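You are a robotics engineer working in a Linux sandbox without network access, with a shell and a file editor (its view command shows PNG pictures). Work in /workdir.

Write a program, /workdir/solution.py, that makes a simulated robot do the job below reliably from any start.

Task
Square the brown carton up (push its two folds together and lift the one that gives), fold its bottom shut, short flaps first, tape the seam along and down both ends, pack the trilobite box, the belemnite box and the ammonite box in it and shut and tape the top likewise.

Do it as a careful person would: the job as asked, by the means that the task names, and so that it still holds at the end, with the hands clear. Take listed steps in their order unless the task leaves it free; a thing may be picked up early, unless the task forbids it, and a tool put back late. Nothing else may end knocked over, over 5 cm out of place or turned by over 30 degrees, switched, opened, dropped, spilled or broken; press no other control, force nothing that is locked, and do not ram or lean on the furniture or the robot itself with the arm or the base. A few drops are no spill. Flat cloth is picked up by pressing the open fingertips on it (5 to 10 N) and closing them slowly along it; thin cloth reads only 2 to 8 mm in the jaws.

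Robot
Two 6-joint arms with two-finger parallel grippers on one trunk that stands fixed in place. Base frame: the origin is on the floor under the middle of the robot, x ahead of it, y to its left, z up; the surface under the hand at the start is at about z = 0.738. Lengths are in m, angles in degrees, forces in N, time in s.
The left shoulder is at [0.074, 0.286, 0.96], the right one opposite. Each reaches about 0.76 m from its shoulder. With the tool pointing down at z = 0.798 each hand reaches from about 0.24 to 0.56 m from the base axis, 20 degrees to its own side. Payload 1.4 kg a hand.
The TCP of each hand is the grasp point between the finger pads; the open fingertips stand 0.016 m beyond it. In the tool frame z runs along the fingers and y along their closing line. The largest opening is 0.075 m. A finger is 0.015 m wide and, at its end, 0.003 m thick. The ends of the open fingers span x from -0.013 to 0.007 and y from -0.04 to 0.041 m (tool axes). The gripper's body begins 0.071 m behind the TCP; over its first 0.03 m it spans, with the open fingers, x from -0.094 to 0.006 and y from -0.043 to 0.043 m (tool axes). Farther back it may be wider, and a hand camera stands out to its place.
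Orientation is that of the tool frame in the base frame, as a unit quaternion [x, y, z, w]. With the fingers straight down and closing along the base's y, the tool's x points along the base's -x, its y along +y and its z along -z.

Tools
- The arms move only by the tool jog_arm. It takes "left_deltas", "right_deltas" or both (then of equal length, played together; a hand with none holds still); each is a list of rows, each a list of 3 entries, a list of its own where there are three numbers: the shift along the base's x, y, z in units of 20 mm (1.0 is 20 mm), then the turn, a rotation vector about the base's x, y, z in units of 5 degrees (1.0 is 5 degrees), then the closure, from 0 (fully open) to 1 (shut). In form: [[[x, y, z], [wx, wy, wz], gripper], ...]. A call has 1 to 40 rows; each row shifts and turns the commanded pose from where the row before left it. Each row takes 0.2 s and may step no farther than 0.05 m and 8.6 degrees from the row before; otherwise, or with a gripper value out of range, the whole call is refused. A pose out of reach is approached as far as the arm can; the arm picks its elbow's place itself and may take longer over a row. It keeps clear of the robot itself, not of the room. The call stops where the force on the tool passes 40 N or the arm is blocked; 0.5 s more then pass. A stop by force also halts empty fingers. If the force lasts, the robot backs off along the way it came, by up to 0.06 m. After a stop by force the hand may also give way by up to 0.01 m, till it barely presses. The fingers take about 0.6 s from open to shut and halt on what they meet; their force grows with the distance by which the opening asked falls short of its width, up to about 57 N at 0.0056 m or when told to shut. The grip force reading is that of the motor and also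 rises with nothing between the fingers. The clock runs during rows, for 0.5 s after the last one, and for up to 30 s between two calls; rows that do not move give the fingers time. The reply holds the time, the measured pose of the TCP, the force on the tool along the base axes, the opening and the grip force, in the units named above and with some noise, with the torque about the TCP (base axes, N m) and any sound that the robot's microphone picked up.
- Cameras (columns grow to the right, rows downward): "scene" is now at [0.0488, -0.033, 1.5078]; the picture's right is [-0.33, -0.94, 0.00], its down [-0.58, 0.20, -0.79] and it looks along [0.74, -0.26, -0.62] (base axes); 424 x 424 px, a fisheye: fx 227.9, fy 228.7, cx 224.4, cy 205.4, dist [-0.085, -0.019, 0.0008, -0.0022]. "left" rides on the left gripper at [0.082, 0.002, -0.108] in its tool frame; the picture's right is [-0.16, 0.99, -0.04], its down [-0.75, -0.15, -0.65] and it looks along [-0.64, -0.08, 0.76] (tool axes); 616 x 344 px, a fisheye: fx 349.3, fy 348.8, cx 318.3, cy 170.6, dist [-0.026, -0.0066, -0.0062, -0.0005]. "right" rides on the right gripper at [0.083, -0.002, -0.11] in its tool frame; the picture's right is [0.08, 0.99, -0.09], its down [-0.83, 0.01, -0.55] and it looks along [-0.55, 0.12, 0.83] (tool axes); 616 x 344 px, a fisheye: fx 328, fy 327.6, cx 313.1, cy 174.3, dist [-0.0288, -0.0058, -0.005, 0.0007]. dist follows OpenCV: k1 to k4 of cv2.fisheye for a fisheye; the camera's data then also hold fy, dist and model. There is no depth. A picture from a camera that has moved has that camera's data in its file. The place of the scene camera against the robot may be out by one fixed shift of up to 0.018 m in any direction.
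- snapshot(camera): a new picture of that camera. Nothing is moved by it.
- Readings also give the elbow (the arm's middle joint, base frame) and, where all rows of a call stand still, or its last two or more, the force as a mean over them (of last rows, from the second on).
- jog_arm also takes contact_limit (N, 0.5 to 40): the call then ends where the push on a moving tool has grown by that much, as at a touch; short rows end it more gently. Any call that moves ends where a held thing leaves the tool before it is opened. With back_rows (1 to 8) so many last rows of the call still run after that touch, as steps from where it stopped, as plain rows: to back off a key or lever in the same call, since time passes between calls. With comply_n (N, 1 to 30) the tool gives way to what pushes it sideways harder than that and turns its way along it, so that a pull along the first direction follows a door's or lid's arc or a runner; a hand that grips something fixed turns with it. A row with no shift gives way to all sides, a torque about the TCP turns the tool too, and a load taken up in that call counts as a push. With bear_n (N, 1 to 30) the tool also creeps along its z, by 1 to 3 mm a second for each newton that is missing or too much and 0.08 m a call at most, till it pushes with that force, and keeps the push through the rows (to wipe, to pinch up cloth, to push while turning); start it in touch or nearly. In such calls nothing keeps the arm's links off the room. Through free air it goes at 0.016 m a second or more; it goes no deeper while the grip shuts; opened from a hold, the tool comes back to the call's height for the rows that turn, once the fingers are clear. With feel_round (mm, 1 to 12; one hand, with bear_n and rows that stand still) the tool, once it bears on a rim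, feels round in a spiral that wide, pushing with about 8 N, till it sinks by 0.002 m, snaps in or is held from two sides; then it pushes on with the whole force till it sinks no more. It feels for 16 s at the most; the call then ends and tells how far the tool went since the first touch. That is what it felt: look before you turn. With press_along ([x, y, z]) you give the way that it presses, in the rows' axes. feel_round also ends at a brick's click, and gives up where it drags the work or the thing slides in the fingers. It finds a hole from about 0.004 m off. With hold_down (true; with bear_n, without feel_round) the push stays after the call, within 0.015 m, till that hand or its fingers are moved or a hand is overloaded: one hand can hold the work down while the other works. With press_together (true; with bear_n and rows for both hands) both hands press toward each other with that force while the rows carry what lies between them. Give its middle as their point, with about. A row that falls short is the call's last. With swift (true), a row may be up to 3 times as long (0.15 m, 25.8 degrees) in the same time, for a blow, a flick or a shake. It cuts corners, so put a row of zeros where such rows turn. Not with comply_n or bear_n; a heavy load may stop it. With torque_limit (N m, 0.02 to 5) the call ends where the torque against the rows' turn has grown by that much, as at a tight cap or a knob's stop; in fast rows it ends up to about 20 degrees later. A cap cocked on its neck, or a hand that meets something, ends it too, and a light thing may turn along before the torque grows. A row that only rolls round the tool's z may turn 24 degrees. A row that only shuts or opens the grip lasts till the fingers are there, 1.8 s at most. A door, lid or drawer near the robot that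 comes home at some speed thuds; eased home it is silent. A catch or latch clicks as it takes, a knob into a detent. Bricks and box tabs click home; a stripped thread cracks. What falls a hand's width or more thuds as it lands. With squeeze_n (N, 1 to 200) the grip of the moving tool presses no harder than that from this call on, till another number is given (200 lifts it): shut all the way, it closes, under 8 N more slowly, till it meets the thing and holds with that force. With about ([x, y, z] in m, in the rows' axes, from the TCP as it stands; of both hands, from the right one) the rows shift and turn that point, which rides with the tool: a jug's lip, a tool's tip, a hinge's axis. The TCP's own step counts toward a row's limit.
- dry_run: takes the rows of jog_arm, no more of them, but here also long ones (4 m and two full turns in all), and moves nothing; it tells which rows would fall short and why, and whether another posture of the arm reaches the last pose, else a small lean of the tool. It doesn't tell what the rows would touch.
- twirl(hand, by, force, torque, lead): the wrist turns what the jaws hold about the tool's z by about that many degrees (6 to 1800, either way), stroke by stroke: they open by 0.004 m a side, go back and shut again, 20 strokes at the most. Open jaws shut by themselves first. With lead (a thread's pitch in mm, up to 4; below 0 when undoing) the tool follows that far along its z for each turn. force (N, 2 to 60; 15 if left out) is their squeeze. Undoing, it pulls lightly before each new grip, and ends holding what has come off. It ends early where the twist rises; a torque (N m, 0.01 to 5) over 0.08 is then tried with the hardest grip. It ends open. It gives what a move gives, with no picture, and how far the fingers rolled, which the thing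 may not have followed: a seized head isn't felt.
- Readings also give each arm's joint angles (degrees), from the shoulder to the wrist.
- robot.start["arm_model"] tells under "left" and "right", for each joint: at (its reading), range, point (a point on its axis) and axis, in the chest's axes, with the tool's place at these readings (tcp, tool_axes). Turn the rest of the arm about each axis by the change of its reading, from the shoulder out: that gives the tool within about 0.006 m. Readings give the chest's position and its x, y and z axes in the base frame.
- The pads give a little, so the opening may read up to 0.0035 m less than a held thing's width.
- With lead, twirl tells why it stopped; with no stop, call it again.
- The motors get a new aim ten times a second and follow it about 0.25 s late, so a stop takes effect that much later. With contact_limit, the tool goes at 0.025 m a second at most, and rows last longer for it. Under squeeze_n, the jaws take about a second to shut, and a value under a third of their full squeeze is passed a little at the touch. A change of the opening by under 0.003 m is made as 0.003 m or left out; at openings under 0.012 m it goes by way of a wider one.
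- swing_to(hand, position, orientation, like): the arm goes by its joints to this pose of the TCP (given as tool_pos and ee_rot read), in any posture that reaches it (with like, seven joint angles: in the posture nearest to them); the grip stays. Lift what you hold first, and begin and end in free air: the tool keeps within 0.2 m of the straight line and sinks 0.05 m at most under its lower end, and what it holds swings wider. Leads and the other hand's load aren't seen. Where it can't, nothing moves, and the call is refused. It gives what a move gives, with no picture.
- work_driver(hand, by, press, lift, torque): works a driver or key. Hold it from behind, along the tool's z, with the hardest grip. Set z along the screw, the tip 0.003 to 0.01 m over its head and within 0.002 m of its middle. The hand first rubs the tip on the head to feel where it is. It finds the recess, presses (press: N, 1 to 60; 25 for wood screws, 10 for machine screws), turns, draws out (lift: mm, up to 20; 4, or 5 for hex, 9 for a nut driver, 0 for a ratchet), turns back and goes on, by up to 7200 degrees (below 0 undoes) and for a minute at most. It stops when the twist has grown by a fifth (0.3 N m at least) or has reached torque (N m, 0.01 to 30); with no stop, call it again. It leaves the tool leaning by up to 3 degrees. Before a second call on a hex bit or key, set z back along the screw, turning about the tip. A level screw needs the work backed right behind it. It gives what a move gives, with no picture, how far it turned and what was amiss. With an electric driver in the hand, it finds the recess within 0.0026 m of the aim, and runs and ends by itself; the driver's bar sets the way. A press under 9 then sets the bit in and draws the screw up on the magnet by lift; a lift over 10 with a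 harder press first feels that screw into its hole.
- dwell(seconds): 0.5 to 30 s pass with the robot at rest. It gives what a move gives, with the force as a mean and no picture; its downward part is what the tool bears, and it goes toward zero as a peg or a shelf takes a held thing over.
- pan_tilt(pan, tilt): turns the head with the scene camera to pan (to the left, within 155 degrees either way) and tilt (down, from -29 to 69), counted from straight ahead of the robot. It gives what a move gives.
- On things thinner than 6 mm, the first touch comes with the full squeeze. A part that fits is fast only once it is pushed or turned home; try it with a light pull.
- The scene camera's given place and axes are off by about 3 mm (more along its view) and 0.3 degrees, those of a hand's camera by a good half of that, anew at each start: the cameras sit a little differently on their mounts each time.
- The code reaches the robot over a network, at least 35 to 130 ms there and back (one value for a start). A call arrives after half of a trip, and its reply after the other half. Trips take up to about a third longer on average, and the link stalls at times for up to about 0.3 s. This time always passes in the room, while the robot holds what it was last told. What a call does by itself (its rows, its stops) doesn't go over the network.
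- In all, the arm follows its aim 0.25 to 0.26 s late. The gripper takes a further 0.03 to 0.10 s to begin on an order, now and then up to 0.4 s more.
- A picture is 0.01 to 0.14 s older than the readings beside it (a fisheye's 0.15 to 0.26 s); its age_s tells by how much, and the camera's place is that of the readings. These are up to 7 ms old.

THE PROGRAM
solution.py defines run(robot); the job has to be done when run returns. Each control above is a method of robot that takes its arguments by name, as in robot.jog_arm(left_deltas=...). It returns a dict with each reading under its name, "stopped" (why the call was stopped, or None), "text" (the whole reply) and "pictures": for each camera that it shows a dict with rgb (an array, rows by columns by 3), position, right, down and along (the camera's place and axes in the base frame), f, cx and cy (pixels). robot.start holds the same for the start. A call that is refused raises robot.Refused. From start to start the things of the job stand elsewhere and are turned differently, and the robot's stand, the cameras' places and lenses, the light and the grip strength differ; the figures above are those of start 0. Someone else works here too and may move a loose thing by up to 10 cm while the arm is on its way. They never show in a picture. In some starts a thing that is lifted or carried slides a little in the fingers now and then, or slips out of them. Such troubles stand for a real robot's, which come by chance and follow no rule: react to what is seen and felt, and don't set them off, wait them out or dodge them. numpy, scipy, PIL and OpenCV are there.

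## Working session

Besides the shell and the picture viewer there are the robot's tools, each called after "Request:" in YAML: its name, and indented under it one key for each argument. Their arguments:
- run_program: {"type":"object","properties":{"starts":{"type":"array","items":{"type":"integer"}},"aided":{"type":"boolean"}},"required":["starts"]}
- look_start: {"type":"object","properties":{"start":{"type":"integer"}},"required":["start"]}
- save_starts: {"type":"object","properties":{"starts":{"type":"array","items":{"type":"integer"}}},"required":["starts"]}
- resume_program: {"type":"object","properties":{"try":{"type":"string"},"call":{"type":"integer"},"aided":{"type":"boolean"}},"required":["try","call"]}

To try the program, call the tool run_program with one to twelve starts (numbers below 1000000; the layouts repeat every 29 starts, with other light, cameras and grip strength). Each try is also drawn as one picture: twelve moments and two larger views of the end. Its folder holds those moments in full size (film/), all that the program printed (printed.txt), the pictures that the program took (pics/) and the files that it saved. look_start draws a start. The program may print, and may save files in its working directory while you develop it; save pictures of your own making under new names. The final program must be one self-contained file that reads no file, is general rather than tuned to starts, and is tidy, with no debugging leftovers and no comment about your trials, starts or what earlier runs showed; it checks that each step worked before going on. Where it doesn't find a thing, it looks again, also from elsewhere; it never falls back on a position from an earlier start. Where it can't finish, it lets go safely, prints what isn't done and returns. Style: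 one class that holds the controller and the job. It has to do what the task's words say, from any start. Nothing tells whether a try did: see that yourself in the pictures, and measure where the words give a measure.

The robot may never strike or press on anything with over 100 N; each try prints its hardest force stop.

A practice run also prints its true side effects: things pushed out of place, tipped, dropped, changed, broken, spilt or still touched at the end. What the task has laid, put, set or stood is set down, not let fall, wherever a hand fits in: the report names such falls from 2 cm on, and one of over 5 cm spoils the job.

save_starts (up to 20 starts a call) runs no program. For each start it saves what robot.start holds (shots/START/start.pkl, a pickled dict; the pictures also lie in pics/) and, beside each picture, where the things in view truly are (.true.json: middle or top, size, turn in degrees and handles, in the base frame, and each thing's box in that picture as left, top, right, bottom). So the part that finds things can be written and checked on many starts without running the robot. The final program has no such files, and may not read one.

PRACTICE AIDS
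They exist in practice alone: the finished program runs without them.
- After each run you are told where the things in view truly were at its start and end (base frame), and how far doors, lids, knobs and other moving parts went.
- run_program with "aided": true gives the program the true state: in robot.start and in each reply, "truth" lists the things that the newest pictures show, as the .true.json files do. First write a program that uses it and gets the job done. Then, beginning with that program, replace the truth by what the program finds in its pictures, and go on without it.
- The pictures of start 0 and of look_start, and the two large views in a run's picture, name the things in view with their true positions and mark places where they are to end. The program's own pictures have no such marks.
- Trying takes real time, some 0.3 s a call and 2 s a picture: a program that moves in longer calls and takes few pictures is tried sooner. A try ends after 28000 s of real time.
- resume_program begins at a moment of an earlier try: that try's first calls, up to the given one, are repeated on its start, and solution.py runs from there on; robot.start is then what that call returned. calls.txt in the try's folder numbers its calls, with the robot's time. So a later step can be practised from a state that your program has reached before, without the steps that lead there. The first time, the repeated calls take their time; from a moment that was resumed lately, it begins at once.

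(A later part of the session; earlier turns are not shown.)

```bash
cd /workdir && wc -l src/*.py && cat src/p_tape.py
```

```text
   148 src/a_head.py
   140 src/b_shapes.py
   194 src/c_sight.py
    41 src/d_ways.py
   262 src/m_motion.py
   239 src/n_look.py
   289 src/o_carton.py
   328 src/p_tape.py
   173 src/q_pack.py
  1814 total

    # ------------------------------------------------------------------ flaps

    def on_flap(self, face, angle, radius=FLAP, out=CARD):
        return at(self.carton, flap_point(self.form.rim, self.form.skew, face, angle, radius, out))

    def outward(self, face):
        return frame(self.carton)[1] @ wall(face, self.form.skew)[1]

    def set_flaps(self, **angles):
        self.set_carton(self.carton, flaps=tuple(angles.get(face, angle) for face, angle in zip(FACES, self.form.flaps)))

    def plan_short(self, face):
        """The right hand's axes with which its fingers' backs lie on a short flap, so flat that they don't wedge the carton away."""
        sways = grid(range(-30, 31, 5), range(-40, 41, 5))
        axes = rot("z", heading(-self.outward(face)) + sways[:, 0]) @ rot("y", -17) @ rot("x", sways[:, 1]) @ rot("y", -129)
        ease = np.min([self.ease("right", p, axes, CORNER, carton=self.obstacles["carton"][2:4])
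                       for p in (self.on_short(face, 0) + 0.03 * Z, self.on_short(face, 106, 0.052))], 0)
        return least(axes, np.abs(sways).sum(1) / 100 - ease)

    def on_short(self, face, angle, radius=FLAP):
        return self.on_flap(face, angle, radius) + 0.008 * (face == "left") * self.outward("near")

    def press_short(self, face):
        """Press on a short flap's edge, bend it in past level and hold it there."""
        for _ in range(5):
            self.shove(self.spot, 0.03 if face == "left" else 0.05)
            self.rest("left", out=10)
            axes, first, self.closure["right"] = self.plan_short(face), self.form.flaps[face == "right"], 1.0
            self.travel({"right": (self.on_short(face, first) + 0.033 * Z, axes)}, BACK)
            if self.track() > 0.015:
                continue
            normal = self.outward(face)
            self.move("right", (self.on_short(face, first) + 0.003 * normal + 0.008 * Z, axes), point=BACK, step=0.012)
            self.move("right", *[(self.on_short(face, angle), axes, -10 * Z - 2 * normal) for angle in (8, 15, 22) if angle > first],
                      *[(self.on_short(face, angle), axes, -4.5 / np.sin(np.radians(angle)) * Z) for angle in range(30, 73, 7)], point=BACK)
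            self.set_flaps(**{face: 65})
            self.track()
            radius = np.clip(np.linalg.norm((self.aimed("right", CORNER)[0] - self.on_flap(face, 0, 0)) @ np.c_[normal, Z]), 0.044, 0.056)
            self.move("right", *[(self.on_short(face, angle, radius), axes, -5.5 * Z) for angle in range(80, 109, 7)], point=CORNER)
            self.set_flaps(**{"right": 90, face: 90})
            if self.track() < 0.02 and self.miss("right", CORNER)[2] < 0.008:
                return
            self.release_short(face, 35)
        raise Trouble(f"the {face} flap doesn't fold")

    def release_short(self, face, rest):
        """Let a short flap spring back to about this angle."""
        axes = self.aim["right"][1]
        self.move("right", *[(self.on_short(face, angle, 0.05), axes) for angle in (95, 80, 65, 50)],
                  (self.on_short(face, 50, 0.05) + 0.07 * Z, axes), point=CORNER)
        self.set_flaps(**{"right": 60, face: rest})
        self.track()

    def long_pose(self, face, angle, lean, depth=0.016):
        """The fingertips' place and the axes of a hand that holds a long flap by its left edge."""
        along, up = frame(self.carton)[1][:, 1], unit(self.on_flap(face, angle) - self.on_flap(face, angle, 0))
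        return (self.on_flap(face, angle, 0.06, CARD / 2) + (LONG / 2 - 0.004 - depth) * along,
                np.c_[-up, np.cross(along, up), -along] @ rot("y", lean))

    def plan_long(self, face):
        leans, far = np.arange(-20, 31, 3), face == "far"
        ease = np.min([self.ease("left", *self.long_pose(face, angle, leans, depth), carton=self.obstacles["carton"][2:2 + far],
                                 other=far and angle < 50 and self.aim["right"])
                       for angle, depth in ((0, -0.03), (0, 0.016), (38, -0.03), (38, 0.016), (55, 0.016), (70, 0.016))], 0)
        return least(leans, np.abs(leans - 15) / 150 - np.minimum(ease, 0.5 + ease / 4))

    def bend_long(self, face, lean, force, *angles):
        self.move("left", *[(*self.long_pose(face, angle, lean), -force * Z) for angle in angles], turn=4)
        self.set_flaps(**{face: angles[-1]})

    def crease_long(self, face):
        """Take a long flap by its left edge and bend it in half way; return the hand's lean."""
        for first in self.form.flaps[2 + (face == "far")] * np.array([1, 1, 0.5, 1, 0]):
            lean, self.closure["left"] = self.plan_long(face), 0.45
            self.travel({"left": self.long_pose(face, first, lean, -0.03)})
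            if self.track() > 0.015:
                continue
            self.move("left", self.long_pose(face, first, lean, -0.01), self.long_pose(face, first, lean), step=0.012)
            self.jaws("left", 0, squeeze_n=40)
            self.bend_long(face, lean, 8, *np.linspace(first, 42, 4))
            if self.width("left") > 0.0015:
                return lean
            self.jaws("left", 0.04)
            self.move("left", self.long_pose(face, 30, lean, -0.03))
            self.set_flaps(**{face: first})
        raise Trouble(f"the {face} flap doesn't fold")

    def shut_far(self):
        """Bend the far flap over the short ones with the left hand, and let the right hand take it over."""
        for _ in range(3):
            lean = self.crease_long("far")
            self.nudge("right", 0.095 * Z + 0.03 * self.outward("right"), point=CORNER, step=0.018)
            press = at(self.carton, 0.034, -0.06, self.form.rim + CARD)
            axes = self.stance("right", [press, press + 0.08 * Z], frame(self.carton)[1] @ squeeze_axes(1, 0, -20, 28, 20),
                               carton=placed(self.carton, standing_carton(self.form.rim, [90, 90, 50, 90], 0)[2:3]))[0]
            self.travel({"right": (press + 0.08 * Z, axes)})
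            self.bend_long("far", lean, 5, 54, 64, 72)
            self.move("right", (press + 0.025 * Z, axes), (press + 0.012 * Z, axes, -3.5 * Z - self.outward("far")), step=0.012)
            self.bend_long("far", lean, 0, 72)
            self.jaws("left", 0.013)
            self.move("left", self.long_pose("far", 74, lean, -0.03), step=0.012)
            self.move("right", (press, axes, -9 * Z))
            self.set_flaps(far=90)
            if self.track() < 0.02 and abs(self.miss("right")[2]) < 0.009:
                return
            self.nudge("right", 0.02 * Z)
            self.set_flaps(far=35)
        raise Trouble("the far flap can't be held shut")

    def hold_flaps(self):
        """Press both long flaps shut with the open fingers of the left hand."""
        def seam(x, z):
            return at(self.carton, x, 0.055, self.form.rim + z)

        near, far = self.form.flaps[2:]
        aside, above = -0.02 * (near < 90 <= far), 0.02 + FLAP * np.cos(np.radians(near))
        self.closure["left"] = 0.4 * (far == 90)
        for _ in range(3):
            axes = self.stance("left", [seam(0, 0.004), seam(aside, above)], frame(self.carton)[1] @ squeeze_axes(-1, 10, 0, 52, -90),
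                               carton=[], opening=OPENING)[0]
            self.travel({"left": (seam(aside, above + 0.015), axes)})
            if self.track() < 0.015:
                break
        self.move("left", (seam(aside, 0.55 * above), axes), (seam(aside / 4, 0.3 * above), axes, 70 * aside * self.outward("near") - 3 * Z), step=0.01)
        self.closure["left"] = 0.4
        self.move("left", (seam(0, 0.004), axes, -8 * Z), (seam(0, 0.004), axes, -18 * Z), step=0.008)
        self.set_flaps(near=90, far=90)
        if abs(self.miss("left")[2] + 0.006) > 0.012:
            raise Trouble("the long flaps can't be held shut")

    def fold_flaps(self):
        """Fold the upper flaps in, the short ones first, hand over hand. In the end the left hand holds them shut."""
        self.press_short("right")
        self.release_short("right", 60)
        self.press_short("left")
        self.shut_far()
        lean = self.crease_long("near")
        self.bend_long("near", lean, 6, 54, 66, 80)
        self.bend_long("near", lean, 0.5, 60, 38)
        self.jaws("left", 0.02)
        self.move("left", self.long_pose("near", 38, lean, -0.03), step=0.015)
        self.set_carton(self.carton, skew=0.0)
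        self.hold_flaps()
        self.nudge("right", TCP)
        self.nudge("right", 0.06 * Z + 0.02 * self.outward("right"))

    # ------------------------------------------------------------------ the tape gun

    def pick_up(self, hand, name, widths, weight, centre, balls, squeeze):
        """Shut the fingers on a thing and take its weight; False if their opening doesn't fit it."""
        self.settle(hand, tries=2)
        opening, (p, axes) = self.width(hand), self.aimed(hand)
        self.jaws(hand, 0, squeeze_n=squeeze)
        if not widths[0] < self.width(hand) < widths[1]:
            self.jaws(hand, opening)
            self.nudge(hand, 0.08 * Z)
            return False
        self.load[hand], self.cargo[hand] = (weight, (centre - p) @ axes), np.c_[(balls[:, :3] - p) @ axes, balls[:, 3]]
        self.taken[hand] = name, self.width(hand), (p, axes)
        del self.obstacles[name]
        return True

    def let_go(self, hand, opening):
        self.load[hand], self.cargo[hand] = (0.0, TCP), ()
        del self.taken[hand]
        self.nudge(hand, TCP)
        self.jaws(hand, opening)

    def put_down(self, hand, p, axes, point=TCP):
        self.travel({hand: (p + 0.04 * Z, axes)}, point)
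        self.move(hand, (p, axes), point=point, step=0.008)
        self.let_go(hand, 0.066)
        self.nudge(hand, 0.09 * Z)

    def gun_pose(self, place, grip, above=0.0):
        turn, (axes, spot) = rot("z", place[..., 3]), GRIPS[grip]
        return place[..., :3] + turn @ (spot if self.face > 0 else spot * [1.3, -1, 1]) + (GUN_HEIGHT + above) * Z, turn @ axes

    def gun_ease(self, places, grip):
        return np.min([self.ease("right", *self.gun_pose(np.array(places), grip, above), TCP, gun=[]) for above in (0, 0.09)], 0)

    def find_gun(self):
        """Look for the gun from the hand, else from the head."""
        for out in (None, 80, 95, 10):
            if out:
                self.rest("right", out=out)
            view, spot = (self.look(), self.spot_gun) if out else (self.look("right"), self.spot_hub)
            place, score, face = max(((*spot(view, face), face) for face in (1, -1)), key=lambda seen: seen[1] + seen[2] / 12)
            self.note(score, face)
            if score > (0.4 if out else 0.55):
                self.face = face
                return self.set_gun(place)
        raise Trouble("the tape gun isn't to be seen")

    def hover(self, grip):
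        """Bring the open right hand over the gun and look; False if the gun lies elsewhere."""
        self.closure["right"] = 0.1
        self.travel({"right": self.gun_pose(self.gun, grip, 0.09)}, TCP)
        self.find_gun()
        return np.linalg.norm(self.gun_pose(self.gun, grip, 0.09)[0] - self.aim["right"][0]) < 0.03

    def take_gun(self, grip):
        for _ in range(5):
            if not self.hover(grip):
                continue
            self.move("right", self.gun_pose(self.gun, grip, 0.05), self.gun_pose(self.gun, grip), point=TCP, step=0.018)
            middle, self.gun_home = self.gun + [0, 0, GUN_HEIGHT, 0], self.gun if self.gun_home is None else self.gun_home
            if self.pick_up("right", "gun", (0.015, 0.03), GUN_WEIGHT, at(middle, 0.03 * X),
                            np.c_[at(middle, GUN_BALLS[:, :3] * [1, self.face, 1]), GUN_BALLS[:, 3]], 200):
                return self.nudge("right", 0.04 * Z, step=0.012)
        raise Trouble("the tape gun can't be picked up")

    def put_gun(self, place, grip):
        self.put_down("right", *self.gun_pose(place, grip))
        self.set_gun(place)

    def move_gun(self, place):
        """Lay the gun at a place, with the grip that suits both ends of the way."""
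        grip = max(GRIPS, key=lambda grip: min(*self.gun_ease([self.gun, place], grip), 0.1))
        self.take_gun(grip)
        self.put_gun(place, grip)

    def turnover(self, place):
        turn = rot("z", place[..., 3])
        return [(place[..., :3] + turn @ [along, HANDLE[1] * self.face, GUN_HEIGHT + above], turn @ rot("y", lean) @ DOWN @ rot("z", 180))
                for along, above, lean in TURNOVER]

    def turn_gun_over(self):
        """Lift the gun by the end of its handle, swing its head through below the hand and lay it down the other way."""
        places = self.places(0.03, range(100, 240, 15), self.parking, 0.25)
        things, felt = self.room(places, np.vstack([border(0.15, 0.06, 0.02), [0.02 * Z]]), "gun")
        ease = np.min([self.ease("right", *pose, TCP, gun=[], other=self.aim["left"]) for pose in self.turnover(places)], 0)
        self.move_gun(least(places, 8 * lack(things, 0.04) + 5 * lack(felt, 0.01) + lack(ease, 0.6)))
        self.find_gun()
        (p, axes), *way = self.turnover(self.gun)
        self.move("right", (p + 0.06 * Z, axes), (p, axes), point=TCP, step=0.018)
        if self.pick_up("right", "gun", (0.015, 0.03), GUN_WEIGHT, p, np.zeros((0, 4)), 200):
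            self.move("right", *way, point=TCP, step=0.015, turn=4)
            self.let_go("right", 0.066)
            self.nudge("right", 0.09 * Z)
            self.face = -self.face
            self.set_gun(np.r_[at(self.gun, 0.04, 0, 0), self.gun[3] + 180])

    def park_gun(self, flat_spot):
        """Lay the gun out of the carton's way, turned so that the hand can take it for taping."""
        places = self.places(0.02, range(10, 81, 10), self.gun, 0.25)
        things = self.room(places, GUN_BALLS[:, :3] + 0.02 * Z, "gun")[0] - 0.02
        head, handle = (self.room(places, outline)[1] for outline in (np.vstack([ring(ROLL, 0.055), GUN_BALLS[-4:, :3]]), GUN_BALLS[:4, :3]))
        busy = [box for place in (self.carton, flat_spot) for box in placed(place, FLAT + [(-0.22 * Y, np.eye(3), np.array([0.08, 0.05, 0.1]))])]
        busy += placed(self.spot, [(-0.08 * Y, np.eye(3), np.array([0.13, 0.16, 0.1]))])
        clear = np.min([box_distance(at_all(places, GUN_BALLS[:, :3]), box) - GUN_BALLS[:, 3] for box in busy], (0, 2))
        ease = np.min([self.gun_ease(places, grip) for grip in GRIPS], 0)
        self.parking = least(places, np.linalg.norm((places - self.gun) * [1, 1, 0, 0.001], axis=1) + lack(ease, 0.5) + 3 * lack(ease, 0.2)
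                             + 8 * (lack(things, 0.02) + lack(head, 0.02) + lack(handle, -0.03)) + 4 * lack(clear, 0.02))
        self.carry_gun(self.parking)

    def carry_gun(self, place):
        """Bring the gun to a place, lying on its proper face."""
        for _ in range(6):
            with suppress(Slip):
                self.move_gun(place) if self.face > 0 else self.turn_gun_over()
            self.find_gun()
            if self.face > 0 and apart(np.r_[(self.gun - place)[:3], wrap(self.gun[3] - place[3])]) < 0.03:
                return
        raise Trouble("the tape gun can't be brought to its place")

    def lay_strip(self):
        """While the left hand holds the flaps down, tape up the right end and along the seam to past its middle."""
        self.take_gun("taping")
        own, spot = GRIPS["taping"]
        roller = (ROLLER + [-0.009, 0.003, 0] - spot) @ own

        def stop(y, z, pitch=90, push=TCP):
            return (at(self.carton, 0, y, self.form.rim + z), rot("z", self.carton[3] - 90) @ rot("y", pitch) @ rot("x", 90) @ own,
                    frame(self.carton)[1] @ push)

        def roll(*stops, step=0.008):
            self.move("right", *stops, point=roller, step=step, turn=3)
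            return "rip" in str(self.reading.get("heard"))

        self.travel({"right": stop(-0.17, 0)[:2]}, roller)
        self.track()
        roll(stop(-0.13, -0.052), step=0.015)
        self.settle("right", point=roller, within=0.003)
        self.peek("right")
        end = roll(stop(-0.116, -0.052, 90, 6.5 * Y), stop(-0.116, -0.052, 90, 6.5 * Y), stop(-0.116, 0, 90, 6.5 * Y), step=0.006)
        roll(stop(-0.118, 0), stop(-0.118, 0.028), stop(-0.079, 0.028, 85), step=0.012)
        self.settle("right", point=roller, within=0.003)
        roll(stop(-0.079, 0.016, 85, -7 * Z), step=0.005)
        top = roll(stop(0.012, 0.016, 85, Y - 7 * Z), step=0.01)
        roll(stop(0.012, 0.016, 85), stop(0.012, 0.03, 85), stop(-0.04, 0.13, 85), step=0.02)
        self.peek("right")
        self.put_gun(self.parking, "taping")
        return end and top

    def is_taped(self):
        """Whether the right hand's camera sees tape on the right end and along the right half of the seam."""
        rim, self.closure["right"] = self.form.rim, 0.0
        self.travel({"right": (at(self.carton, 0, -0.18, rim + 0.08), squeeze_axes(1, self.carton[3], -10, 17, 90))})
        line = np.vstack([grid([0], [-LONG / 2 - CARD], [rim - 0.034, rim - 0.016]), grid([0], np.arange(-0.085, 0, 0.016), [rim + CARD])])
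        stripe = self.stripe(self.look("right"), line)
        self.note(stripe)
        return (stripe > TAPED).all()

    def tape_end(self):
        """Lay a strip until it is seen to lie there, and take the left hand off the flaps."""
        ripped = 0
        for _ in range(5):
            try:
                ripped += self.lay_strip()
            except Slip:
                self.find_gun()
                self.carry_gun(self.parking)
            if ripped == 2 or self.is_taped():
                self.nudge("left", TCP)
                self.nudge("left", 0.07 * Z)
                return
        raise Trouble("the tape doesn't stick")

    def tape(self):
        """Tape the seam along and down both ends, with one strip from each end."""
        self.tape_end()
        self.set_carton(self.carton - [0, 0, 0, 180])
        self.shove(self.spot)
        self.rest("right")
        self.hold_flaps()
        self.tape_end()
```

```bash
cd /workdir && cat src/n_look.py
```

```text
    # ------------------------------------------------------------------ sight

    def look(self, camera="scene"):
        if camera in SIDE:
            self.call("dwell", seconds=0.6)
        return self.prepare(camera, self.call("snapshot", camera=camera)["pictures"][camera])

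    def prepare(self, camera, picture):
        """A view from where the camera truly is, in which the arms are marked."""
        view = dict(view_of(picture), camera=camera)
        if camera == "scene":
            view["mount"] = view["position"]
        else:
            p, axes = np.array(self.reading[camera + "_tool_pos"]), from_quaternion(self.reading[camera + "_ee_rot"])
            view["mount"], view["joints"] = ((view["position"] - p) @ axes, axes.T @ view["axes"]), self.joints(camera)
        self.set_camera(view)
        clear = 1 - silhouette(view, [(STAND[0] + y * Y, STAND[1], STAND[2] * [1, 0.1, 1])
                                      for y in np.arange(-0.42, 0.43, 0.07) if camera == "scene"])
        for hand in SIDE:
            centres, radii = self.balls(hand, *self.pose(hand), self.width(hand))
            limbs = np.linspace(centres[-1], [centres[-5], shoulder(hand) - 0.06 * Z], 12).reshape(-1, 3)
            centres, radii = np.vstack([centres, limbs]), np.r_[radii, [0.038] * 24] + (0.005 if hand == camera else 0.012)
            ahead = (centres - view["position"]) @ view["axes"]
            for pixel, radius, q in zip(project(view, centres), radii, ahead):
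                if q[2] > radius:
                    cv2.circle(clear, (int(pixel[0]), int(pixel[1])), int(view["focus"][0] * radius / np.linalg.norm(q)) + 1, 0, -1)
        view["clear"] = clear * (cv2.blur(view["rgb"].max(-1), (5, 5)) > 14)
        classify(view, self.table, self.brown, self.green)
        return view

    def set_camera(self, view):
        if view["camera"] == "scene":
            view["position"] = view["mount"] + self.sight
        else:
            p, axes = self.true_pose(view["camera"], view["joints"])
            view["position"], view["axes"] = p + axes @ (view["mount"][0] + self.bracket[view["camera"]]), axes @ view["mount"][1]
        return view

    def places(self, step=0.02, turns=range(0, 360, 15), near=None, reach=0.13):
        """Places to search: all over the table, or near one."""
        low, high = ([0.2, -0.85], [0.72, 0.42]) if near is None else (near[:2] - reach, near[:2] + reach)
        return grid(np.arange(low[0], high[0], step), np.arange(low[1], high[1], step), [self.table], turns)

    def spot_flat(self, view):
        """The place of the flat carton's middle, and how well it matches."""
        felt = sample(view["felt"] * view["clear"], project(view, MAP + self.table * Z)) > 0.5
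        felt = cv2.medianBlur(felt.astype(np.uint8), 13)
        places = self.places(0.02, range(-60, 120, 8))
        places = places[on_map(cv2.fillConvexPoly(felt, cv2.convexHull(cv2.findNonZero(felt)), 1), places) > 0.5]
        place, score = home_in(view, [(view["card"], grid(np.linspace(-0.1, 0.1, 4), np.linspace(-0.155, 0.155, 5), [0.01])),
                                      (view["card"], border(0.104, 0.158, 0.01)), (view["felt"], border(0.134, 0.188))], places)
        return trace(view, place, 0.024), score

    def spot_gun(self, view, face=1):
        """The place under the middle of the gun, if it lies on this face, and how well it matches."""
        thing, lift = np.max([view["card"], view["red"], view["glare"], (1 - view["felt"]) / 2], 0), GUN_HEIGHT * Z
        handle = HANDLE + lift + grid(np.linspace(-0.052, 0.045, 6), [0], [0.008])
        around = np.vstack([handle[:5] + 0.034 * Y, handle[:5] - 0.034 * Y, handle[:1] - 0.03 * X, ring(ROLL + lift, 0.09)[[2, 3, 7, 8]]])
        probes = [(spread(view["red"], 3), handle), (thing, ring(ROLL + lift, 0.046)), (1 - thing, around)]
        place, score = home_in(view, [(image, points * [1, face, 1]) for image, points in probes], self.places(0.015, range(-180, 180, 10)))
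        fitted = fit(view, (2 * thing - 1) * view["clear"], lambda p: gun_shape(p, face), place, [0.004, 0.004, 0, 2])[0]
        return (fitted if np.linalg.norm(fitted[:2] - place[:2]) < 0.025 else place), score

    def spot_hub(self, view, face=1):
        """The same in a view from close by, from its red handle and its red hub, which only the proper face shows."""
        handle, hub = HANDLE + grid(np.linspace(-0.02, 0.055, 5), [0], [GUN_HEIGHT + 0.014]), ROLL + (GUN_HEIGHT + 0.026) * Z
        red = np.maximum(view["red"], view["glare"])
        probes = [(red, handle), (red if face > 0 else 1 - view["red"], ring(hub, 0.02 + 0.007 * face)), (1 - view["red"], ring(hub, 0.047)),
                  (1 - red, np.vstack([handle[:4] + 0.022 * Y, handle[:4] - 0.022 * Y, ring(hub, 0.066)]))]
        place, score = home_in(view, [(image, points * [1, face, 1]) for image, points in probes],
                               self.places(0.008, self.gun[3] + np.arange(-25, 26, 5), self.gun, 0.05))
        return fit(view, (red + view["red"] / 2 - 0.75) * view["clear"], lambda p: gun_shape(p, face, RED_PARTS if face > 0 else GUN[:1]),
                   place, [0.002, 0.002, 0, 1])[0], score

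    def spot_leaflet(self, view):
        across, felt = np.linspace(-0.195, 0.195, 9), view["felt"]
        others = spread(silhouette(view, self.obstacles["carton"] + self.obstacles["gun"] + self.obstacles["board"]), 3)
        return home_in(dict(view, clear=view["clear"] * (1 - others)),
                       [(1 - felt, grid([0.005], across, [0.008])), (1 - felt, grid([0.03], across, [0.09])),
                        (felt, grid([-0.009], across, [0])), (felt, grid([-0.02, 0, 0.02], [-0.235, 0.235], [0]))],
                       grid(np.arange(0.44, 0.86, 0.007), np.arange(-0.55, 0.2, 0.025), [self.table], range(-36, 37, 4)))

    def spot_board(self, view):
        lids = np.array(list(self.boxes.values()))[:, :2]
        start = np.r_[lids.mean(0), self.table, heading(np.linalg.svd(lids - lids.mean(0))[2][1])]
        others = silhouette(view, sum((self.obstacles[name] for name in ("carton", *self.boxes)), []))
        return home_in(dict(view, clear=view["clear"] * (1 - others)),
                       [(view["card"], border(0.057, 0.136, 0.012)), (view["felt"], border(0.074, 0.152))],
                       self.places(0.006, start[3] + np.arange(-15, 16, 3), start, 0.02))[0]

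    def spot_boxes(self, view, centre, reach, step):
        """The places of the lids at this height and their labels' lengths, by the boxes' names."""
        found = {}
        for place, length, tint in labels(view, centre, reach, step):
            likeness = {name: tint @ unit(colour) for name, colour in SPECIMENS.items()}
            name = max(likeness, key=likeness.get)
            if likeness[name] > max(0.45 * np.linalg.norm(SPECIMENS[name]), 0.7 * np.linalg.norm(tint), found.get(name, [0])[0]):
                found[name] = likeness[name], place, length
        return {name: value[1:] for name, value in found.items()}

    def vantages(self, hand, target, count):
        """Poses, as unlike as may be, from which a hand's camera overlooks a target."""
        gaze = unit([-0.58, 0, 0.81])
        for steep, near in ((0.72, 0.32), (0.64, 0.35), (0.56, 0.38), (0.48, 0.44), (0.4, 0.55)):
            stances = np.vstack([STANCES[STANCES @ gaze @ Z < -steep]] * 2)
            poses = target - stances @ CAMERA - stances @ gaze * np.repeat([near, near + 0.09], len(stances) // 2)[:, None]
            q = inverse(hand, poses, stances)
            able = np.nonzero((joint_margin(q) > 10) & (np.abs(q[:, [0, 5]]).max(1) < 65))[0]
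            if len(able) > 40:
                break
        ease = self.ease(hand, poses[able] - 0.03 * Z, stances[able], TCP, (), opening=OPENING)
        able = able[ease > ease.max() - 0.1]
        unlike = np.linalg.norm((q[able, None] - q[able]) * [1, 1, 1, 1, 1, 0.3], axis=-1)
        picks = [unlike.sum(1).argmax()]
        while len(picks) < count:
            picks.append(unlike[picks].min(0).argmax())
        return [(poses[i], stances[i]) for i in sorted(able[picks], key=lambda i: q[i, 4])]

    def calibrate(self, views, place):
        """Find the errors of both arms and of the scene camera from their views of the flat carton; False if too few show it."""
        spreads = np.r_[0.02, 0.02, 0.01, 3, [0.008] * 3, ([0.8, 0.7, 0.7, 4, 1.2, 2] + [0.002] * 3 + [0.0013] * 3) * 2]

        def misfit(guess):
            values, misfits = guess * spreads, [guess]
            self.carton, self.sight = place + values[:4], values[4:7]
            for hand, own in zip(SIDE, values[7:].reshape(2, 12)):
                home = shoulder(hand) + 0.25 * X
                self.offset[hand], self.shift[hand], self.bracket[hand] = own[:6], TCP, own[9:]
                self.shift[hand] = own[6:9] + home - self.true_pose(hand, inverse(hand, home, DOWN))[0]
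            for view, position, axes, firmness in fixes:
                self.set_camera(view)
                off = at(self.carton - [0, 0, 0, place[3]], position - place[:3]) - view["position"]
                misfits.append(firmness @ np.r_[off * 1000, turn_of(rot("z", values[3]) @ axes @ view["axes"].T)])
            return np.concatenate(misfits)

        guess = np.zeros(len(spreads))
        for reach in (0.064, 0.024):
            fixes = [(view, resect(self.set_camera(view), place, trace(view, place + (guess * spreads)[:4], reach))) for view in views]
            fixes = [(view, *fix) for view, fix in fixes if fix]
            guess = least_squares(misfit, guess, loss="soft_l1", f_scale=2.5, max_nfev=8, ftol=1e-3).x
        fair = np.abs(misfit(guess)[len(guess):]).reshape(-1, 6).max(1) < 6
        cameras = [fix[0]["camera"] for fix, fits in zip(fixes, fair) if fits]
        self.table, self.aim = self.carton[2], {hand: (*self.pose(hand), TCP, TIP) for hand in SIDE}
        return "scene" in cameras and min(map(cameras.count, SIDE)) > 2

    def take_stock(self, view):
        """Note where the things and the free felt are; False if something isn't seen."""
        place, score = self.spot_flat(view)
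        gun, gun_score = self.spot_gun(view)
        boxes = self.spot_boxes(view, np.array([0.45, 0.0, self.table + BOARD_HEIGHT + BOX_HEIGHT]), 0.45, 0.0015)
        if score < 0 or gun_score < 0.4 or len(boxes) < len(SPECIMENS):
            return False
        red, self.light, blue = np.median(sample(view["tint"], project(view, at(place, border(0.08, 0.12)))), 0)
        self.brown, self.green = red - blue, view["green"]
        classify(view, self.table, self.brown, self.green)
        self.set_carton(place)
        self.set_gun(gun)
        for name, (lid, _) in boxes.items():
            self.set_box(name, lid)
        self.obstacles.update(table=placed([0, 0, self.table, 0], TABLE), board=placed(self.spot_board(view), BOARD))
        self.obstacles["leaflet"] = placed(self.spot_leaflet(view)[0], LEAFLET)
        movable = spread(silhouette(view, self.obstacles["carton"] + self.obstacles["gun"]
                                    + placed(gun, [([0.11, -0.03, 0.03], np.eye(3), [0.045, 0.03, 0.03])])), 7)
        self.backdrop = spread((view["card"] > 0.3) * (1 - movable), 7)
        felt = sample(np.maximum(view["felt"] * view["clear"], movable), project(view, MAP + self.table * Z)) > 0.2
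        felt = cv2.medianBlur(felt.astype(np.uint8), 5)
        self.felt = (cv2.distanceTransform(felt, cv2.DIST_L2, 5) - cv2.distanceTransform(1 - felt, cv2.DIST_L2, 5)) * CELL
        return True

    def survey(self):
        """Find the things, and tie both arms and the scene camera to the flat carton."""
        for more, (pan, tilt) in enumerate(((-20, 58), (-10, 62), (-30, 54), (-15, 50))):
            self.rest(*SIDE, out=80 + 4 * more)
            self.call("pan_tilt", pan=pan, tilt=tilt)
            views = [self.look()]
            if not self.take_stock(views[0]):
                continue
            place = self.carton
            for hand in SIDE:
                for pose in self.vantages(hand, place[:3], 4 + more):
                    self.travel({hand: pose}, TCP)
                    views.append(self.look(hand))
                self.rest(hand)
            if any(self.calibrate(views, place - [0, 0, 0, turn]) for turn in (0, 180)):
                place = self.carton
                if self.take_stock(views[0]):
                    return self.set_carton(place)
        raise Trouble("the carton, the boxes and the tape gun were not all found")

    def set_carton(self, place, **changes):
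        self.carton, self.form = np.array(place, float), self.form._replace(**changes)
        self.obstacles["carton"] = placed(self.carton, carton_shape(self.form))

    def set_gun(self, place):
        self.gun, self.obstacles["gun"] = place, gun_shape(place, self.face)

    def set_box(self, name, place):
        self.boxes[name], self.obstacles[name] = place, placed(place, BOX)

    def match(self, view, place, form):
        """The place and form, near these, in which the carton fits the card in a scene view, and how well."""
        others = sum((self.obstacles.get(name, []) for name in ("gun", "board", *self.boxes)), [])
        weights = np.minimum(2 * view["card"] - 1, 1 - self.backdrop) * view["clear"] * (1 - spread(silhouette(view, others), 5))
        found = np.r_[place, form.skew]
        for _ in range(4):
            before = found
            found, quality = fit(view, weights, lambda p: placed(p, carton_shape(form._replace(skew=p[4]))), before,
                                 [0.008, 0.008, 0, 4, 8 * shears(form)])
            if apart(found - before) < 0.01:
                break
        return found[:4], form._replace(skew=found[4]), quality

    def track(self, view=None, **changes):
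        """Look where the carton is, with these changes to its form; return how far that is from where it was thought to be."""
        before = self.carton
        self.set_carton(before, **changes)
        place, form, quality = self.match(view or self.look(), before, self.form)
        if quality > 0.45:
            self.set_carton(place, skew=form.skew)
        return apart(self.carton - before)

    def is_open(self, view):
        """Whether one looks into the standing carton, which is darker inside than card that faces up."""
        mouth = at(self.carton, grid([-0.03, 0, 0.03], np.linspace(-0.08, 0.08, 9), [self.form.rim + FLAP]))
        return np.median(sample(view["tint"], project(view, mouth))) < self.light - 0.45

    def stripe(self, view, line):
        """How much the carton differs in tint from the card on either side, at those points of a line that are in view."""
        pixels = project(view, at(self.carton, line + grid([-0.048, -0.04, -0.008, 0.008, 0.04, 0.048], [0], [0])[:, None]))
        near, middle, far = sample(cv2.blur(view["tint"], (3, 3)), pixels).reshape(3, 2, -1, 3).mean(1)
        return np.linalg.norm([middle - near, middle - far], axis=-1).min(0)[sample(view["clear"], pixels).min(0) > 0.5]

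    def room(self, places, outline, *skip):
        """How far an outline at these places stays from the other things, and how far within the felt."""
        points = at_all(places, outline)
        boxes = [box for name, own in self.obstacles.items() if name not in ("table", *skip) for box in own]
        outer, inner = (np.array([box_distance(points, (centre, axes, half * [1, 1, k])) for centre, axes, half in boxes]) for k in (1, 20))
        return np.where(outer < 0, inner, outer).min((0, 2)), on_map(self.felt + 1, points).min(1) - 1
```

```bash
cd /workdir && cat src/q_pack.py && cat src/d_ways.py && tail -32 solution.py
```

```text
    # ------------------------------------------------------------------ the boxes

    def hold_ease(self, hand, holds, above=0.07, **instead):
        """The ease of these holds on a box and of lifting it so far."""
        ease = np.minimum(self.ease(hand, *box_pose(holds), touch=("table", "board", *self.boxes), opening=0.056, **instead),
                          self.margin(hand, *box_pose(holds, above), TIP) / 15)
        return np.minimum(ease, 0.3 + ease / 4) - np.abs(holds[..., 4]) / 70

    def slot(self, name):
        """The hold with which a box is set down in the carton."""
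        along, tilt = SLOTS[name]
        return np.r_[at(self.carton, -0.015, along, 2 * CARD + BOX_HEIGHT + abs(tilt) / 3000), self.carton[3], tilt, HOLDS[STRAIGHT][0, 5:]]

    def free_places(self, name):
        """Places between the arms where a box can stand, on the felt or within the board's rim."""
        places = grid(np.arange(0.23, 0.55, 0.02), np.arange(-0.14, 0.17, 0.02), [self.table], range(0, 180, 20))
        outline, (middle, axes, half) = CORNERS[1::2] * [0.04, 0.025, 0.01], self.obstacles["board"][0]
        within = (half - np.abs((at_all(places, outline) - middle) @ axes))[..., :2].min((1, 2)) > 0.018
        outline = np.vstack([outline, border(0.04, 0.025, 0.01, 3)])
        things, felt = self.room(places, outline, name, "board")
        free = (things > 0.02) & (within | (felt > 0.015) & (self.room(places, outline, name)[0] > 0.018))
        return (places + np.outer(BOX_HEIGHT + BOARD_HEIGHT * within, [0, 0, 1, 0]))[free]

    def plan_box(self, name):
        """The hand and its hold for a box; and a hold on the table, if the right hand can't take it as it has to go in."""
        holds, rest = HOLDS + np.r_[self.boxes[name], 0, 0, 0], {name: []}
        takes = {hand: self.hold_ease(hand, holds, **rest) for hand in SIDE}
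        straight = takes["right"] - 9 * ~STRAIGHT
        options = [(straight.max() + 0.1, "right", holds[straight.argmax()], None)]
        if straight.max() > 0.12:
            return options[0]
        places = self.free_places(name)[:, None] @ np.eye(4, 7)
        onward = self.hold_ease("right", places + HOLDS[STRAIGHT], **rest).max(1)
        fair = np.nonzero(onward > onward.max() - 0.3)[0]
        places, onward = (values[fair[::len(fair) // 250 + 1]] for values in (places, onward))
        for hand in SIDE:
            picks = np.repeat(np.argsort(-takes[hand])[:8], 2)
            puts = places + HOLDS[picks] * [0, 0, 0, 0, 0, 1, 1] + np.arange(len(picks))[:, None] % 2 * [0, 0, 0, 180, 0, 0, 0]
            ease = np.broadcast_arrays(takes[hand][picks], self.hold_ease(hand, puts, **rest), onward[:, None])
            ease = np.min(ease, 0) + sum(ease) / 20 - np.linalg.norm((places - holds[0])[..., :2], axis=-1) / 4
            where, pick = np.unravel_index(ease.argmax(), ease.shape)
            options.append((ease.max(), hand, holds[picks[pick]], puts[where, pick]))
        return max(options, key=lambda option: option[0])

    def find_box(self, name):
        """Look for a box from the head, with the arms out of the way."""
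        for out in (45, 80):
            self.rest(*SIDE, out=out)
            view = self.look()
            found = self.spot_boxes(view, np.array([0.45, -0.1, self.table + BOX_HEIGHT]), 0.55, 0.0015)
            for other in set(found) & set(self.boxes):
                lid = found[other][0]
                if box_distance(lid[:3] - 0.03 * Z, self.obstacles["board"][0]) < 0:
                    lid[:3] = ground(view, project(view, lid[:3]), lid[2] + BOARD_HEIGHT)
                self.set_box(other, lid)
            if name in found:
                return
        raise Trouble(f"the {name} box isn't to be seen")

    def take_box(self, name, hand, hold):
        """Look at a box from close by and pick it up; False if that didn't work."""
        self.closure[hand] = 0.0
        self.travel({hand: box_pose(hold, 0.065)})
        seen = self.spot_boxes(self.look(hand), hold[:3], 0.08, 0.0007).get(name)
        if seen is None:
            self.find_box(name)
            return False
        place = np.r_[seen[0][:3], hold[3] + wrap(seen[0][3] - hold[3], 180)]
        self.set_box(name, place)
        if apart(place - hold[:4]) > 0.02:
            return False
        hold, self.closure[hand] = np.r_[place, hold[4:]], 1 - 0.066 / OPENING
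        self.move(hand, box_pose(hold, 0.027))
        self.settle(hand, within=0.002, tries=2)
        self.move(hand, box_pose(hold), step=0.01)
        balls = np.c_[at(place, grid([-0.024, 0.024], [-0.009, 0.009], [-0.018])), [0.018] * 4]
        return self.pick_up(hand, name, (0.04, 0.058), BOX_WEIGHT, balls[:, :3].mean(0), balls, 25) and self.nudge(hand, 0.05 * Z, step=0.015)

    def stow(self, name):
        """Set the box in the right hand down in the carton; the near flap passes between the hand and its camera."""
        for aside in (0, 0, 0.008, -0.008, 0):
            axes = frame(self.carton)[1]
            inward = axes @ [0.007, -0.5 * SLOTS[name][0], 0]
            p, own = box_pose(self.slot(name))
            self.travel({"right": (p + inward + 0.185 * Z, own)})
            if self.track() > 0.015:
                continue
            p, own = box_pose(self.slot(name))
            way = [(p + aside * axes[:, 1] + share * inward + height * Z, own) for share, height in ((1, 0.175), (0.5, 0.11), (0, 0.04))]
            self.move("right", way[0])
            self.settle("right", within=0.003, tries=2)
            self.move("right", *way[1:], step=0.02)
            if self.miss("right")[2] < 0.012:
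                self.settle("right", within=0.003, tries=2)
                self.nudge("right", -0.04 * Z, -Z, step=0.008)
            if self.miss("right")[2] < 0.012:
                self.let_go("right", self.width("right") + 0.007)
                self.move("right", (way[2][0] - 0.04 * Z - 0.025 * own[:, 2], own), *way[1::-1], step=0.02)
                self.peek("right")
                return
            self.move("right", *way[::-1], step=0.02)
        raise Trouble(f"the {name} box doesn't go into the carton")

    def pack(self, name):
        """Set a box down in the carton, by way of the table if need be."""
        self.shove(self.spot, 0.035)
        for aside in (0.05, 0.09):
            if self.plan_box(name)[0] < 0:
                self.shove(self.spot - [aside / 3, aside, 0, 0])
        for _ in range(9):
            _, hand, hold, relay = self.plan_box(name)
            self.rest(MATE[hand])
            try:
                if not self.take_box(name, hand, hold):
                    continue
                if relay is None:
                    self.stow(name)
                    del self.boxes[name]
                    return
                self.put_down(hand, *box_pose(relay), TIP)
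                self.set_box(name, relay[:4])
            except Slip:
                self.find_box(name)
        raise Trouble(f"the {name} box can't be packed")

    def peek(self, camera="scene"):
        pass

    def note(self, *what):
        pass

    # ------------------------------------------------------------------ the job

    def steps(self):
        return [("finding the things", self.survey),
                ("choosing a spot", lambda: setattr(self, "spot", self.choose_spot())),
                ("squaring the carton up", self.square_up),
                ("turning its bottom up", self.stand_up),
                ("folding the bottom", self.fold_flaps),
                ("taping the bottom", self.tape),
                ("tipping the carton over", self.lay_down),
                ("standing it upright", self.stand_up),
                *[(f"packing the {name} box", lambda name=name: self.pack(name)) for name in SPECIMENS],
                ("folding the top", self.fold_flaps),
                ("taping the top", self.tape),
                ("putting the tape gun back", lambda: self.carry_gun(self.gun_home))]

    def withdraw(self):
        """Put back what is held, let go of the carton and take the hands away."""
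        for hand in SIDE:
            with suppress(Trouble, self.robot.Refused):
                self.nudge(hand, TCP)
                if hand in self.taken:
                    self.put_down(hand, *self.taken[hand][2])
                else:
                    self.jaws(hand, max(self.width(hand), 0.03))
                    self.nudge(hand, 0.02 * Z - 0.04 * self.aim[hand][1][:, 2])
                self.rest(hand)

    def work(self):
        steps = self.steps()
        try:
            while steps:
                steps[0][1]()
                del steps[0]
        except (Trouble, self.robot.Refused) as trouble:
            print(f"Stopped: {trouble}. Not done: {', '.join(name for name, _ in steps)}.")
        self.withdraw()


def run(robot):
    Packer(robot).work()
# Ways to hold and to press. The best place for the work, which both hands reach well (x, y, heading):
IDEAL = np.array([0.45, -0.2, 0, 10])
# From this difference in tint on, the seam counts as taped.
TAPED = 0.07
# Where two fingertips squeeze the carton, by its posture or the height of its rim: half its size along x and y, height, force.
HUGS = {"flat": (0.095, 0.14, 0.011, 4), "lying": (0, LONG / 2 + CARD, 0.03, 3.5),
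        UPENDED: (SHORT / 2 + CARD, LONG / 2 + CARD, 0.088, 3.5), UPRIGHT: (SHORT / 2 + CARD, LONG / 2 + CARD, 0.07, 6)}
# A squeezing hand's twist, pitch, lean and roll, and the share of the carton's turn that it leaves out.
SQUEEZES = np.vstack([grid(range(-45, 46, 15), [0], (27, 38, 50, 62), range(0, 360, 45), (0, 0.5)),
                      grid(range(-30, 31, 30), (-45, -25, 25), (27, 42), range(0, 360, 90), (0, 0.5))])
# The tool's axes and its TCP in the gun's frame.
GRIPS = {"carrying": (rot("y", -12) @ DOWN, np.array([-0.062, -0.0175, -0.005])),
         "taping": (rot("y", -5) @ DOWN @ rot("z", 180), np.array([-0.045, -0.0175, -0.005]))}
# The way of a hand that turns the gun over: along the gun, above it, and its lean.
TURNOVER = np.array([[-0.11, 0, 15], [-0.05, 0.22, 30], [0, 0.3, 70], [0.03, 0.29, 110], [0.05, 0.17, 105], [0.12, 0.07, 65], [0.15, 0, 40]])
# The point on the sloping backs of the shut fingers that presses on a flap's edge, and the corner where they end.
BACK, CORNER = np.array([[-0.025, 0, 0.001], [-0.012, 0, 0.016]])
# A hold on a box is the box's place, the hand's tilt sideways, its lean lengthways and how far from the middle it grips.
HOLDS = grid([0], [0], [0], (0, 180), (-24, -12, 0, 12, 24), (-53, -41, -29, -17, -5, 7, 19, 31, 43), (-0.016, 0))
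STRAIGHT = (HOLDS[:, 4] == 0) & (HOLDS[:, 5] == -5) & (HOLDS[:, 6] < 0)
# The boxes go into the carton in a row: how far along it, and with which tilt.
SLOTS = {"trilobite": (-0.055, -20), "belemnite": (0.055, 20), "ammonite": (0, 0)}


def box_pose(hold, above=0.0):
    turn = rot("z", hold[..., 3]) @ rot("x", hold[..., 4])
    return hold[..., :3] + turn[..., 0] * hold[..., 6:] - 0.015 * turn[..., 2] + above * Z, turn @ rot("y", hold[..., 5]) @ DOWN


def squeeze_axes(side, twist, pitch, lean, roll=0):
    return rot("z", twist) @ rot("y", pitch) @ rot("x", side * lean) @ rot("z", roll) @ DOWN


def least(places, cost):
    return places[np.argmin(cost)]


def lack(value, wanted):
    return np.maximum(wanted - value, 0)


        T=s.truth; n=max(t.get('n',0) for t in T.values()); c=T['brown carton']; F={k[13:]:A(t['centre']) for k,t in T.items() if t.get('n',0)==n and k.startswith('brown') and 'centre' in t}
        P=[(F[a]+F[b])/2 for a,b in(('','back wall'),('left wall','right wall'),*[(f'{i} {e} flap',f'{j} {e} flap') for e in('top','bottom') for i,j in(('left','right'),('front','back'))]) if a in F and b in F]
        return np.r_[P[0] if P else [np.nan]*3,[wrap(c['yaw']+90),c['tilt']] if '' in F else [np.nan]*2]
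    def change(s):
        T=s.truth
        if 'brown carton' not in T: return ''
        now={'C':mm(s.true_carton()),**{''.join(w[0] for w in k.split()[2:]):'%.0f'%(t['now']+1e-3) for k,t in T.items() if 'now' in t and 'back wall' not in k and 'right wall' not in k}}
        now.update({k.split()[-1][:3] if 'box' not in k else k[:3]:mm(np.r_[t['centre'],t.get('yaw',0),t.get('tilt',0)]) for k,t in T.items() if 'brown' not in k and 'centre' in t})
        now={k:v.replace('-0','0') for k,v in now.items()}; old=getattr(s,'shown',now); s.shown=now
        return ''.join(f' {k}={v}' for k,v in now.items() if old.get(k,v)!=v)
def traced(*names):
    def short(v):
        if isinstance(v,tuple) and len(v)==4 and isinstance(v[2],list): v=(v[0],v[1],v[2][0],v[3])
        if isinstance(v,dict): return '{'+' '.join(f'{k[:4]}:{short(x)}' for k,x in v.items())+'}' if 'rgb' not in v else 'view'
        if isinstance(v,np.ndarray): return mm(v) if v.ndim==1 and len(v)>2 else 'z'+r3(v[:,2],2)+'x'+r3(v[:,0],2) if v.shape==(3,3) else r3(v) if v.size<3 else '..'
        if isinstance(v,(tuple,list)): return '('+' '.join(map(short,v[:6]))+')'
        return '%.3g'%v if isinstance(v,(float,np.floating)) else str(v)[:12]
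    for name in names:
        def make(name):
            def wrapped(s,*a,**k):
                t=time.process_time(); r=getattr(Packer,name)(s,*a,**k); t=time.process_time()-t
                s.log('!',name,short(r),'%.1fs'%t if t>.5 else ''); return r
            return wrapped
        setattr(Dev,name,make(name))
traced('lay_strip','plan_box','plan_stand','plan_long','plan_short','is_open','prise','choose_spot','flat_place')
def run(robot):
    s=Dev(robot,'081_start2035',136)
    try:
        s.find_gun()
        if s.face>0: s.turn_gun_over(); s.find_gun()
        s.carry_gun(s.parking)
    except Trouble as e: s.log('TROUBLE',e)
```

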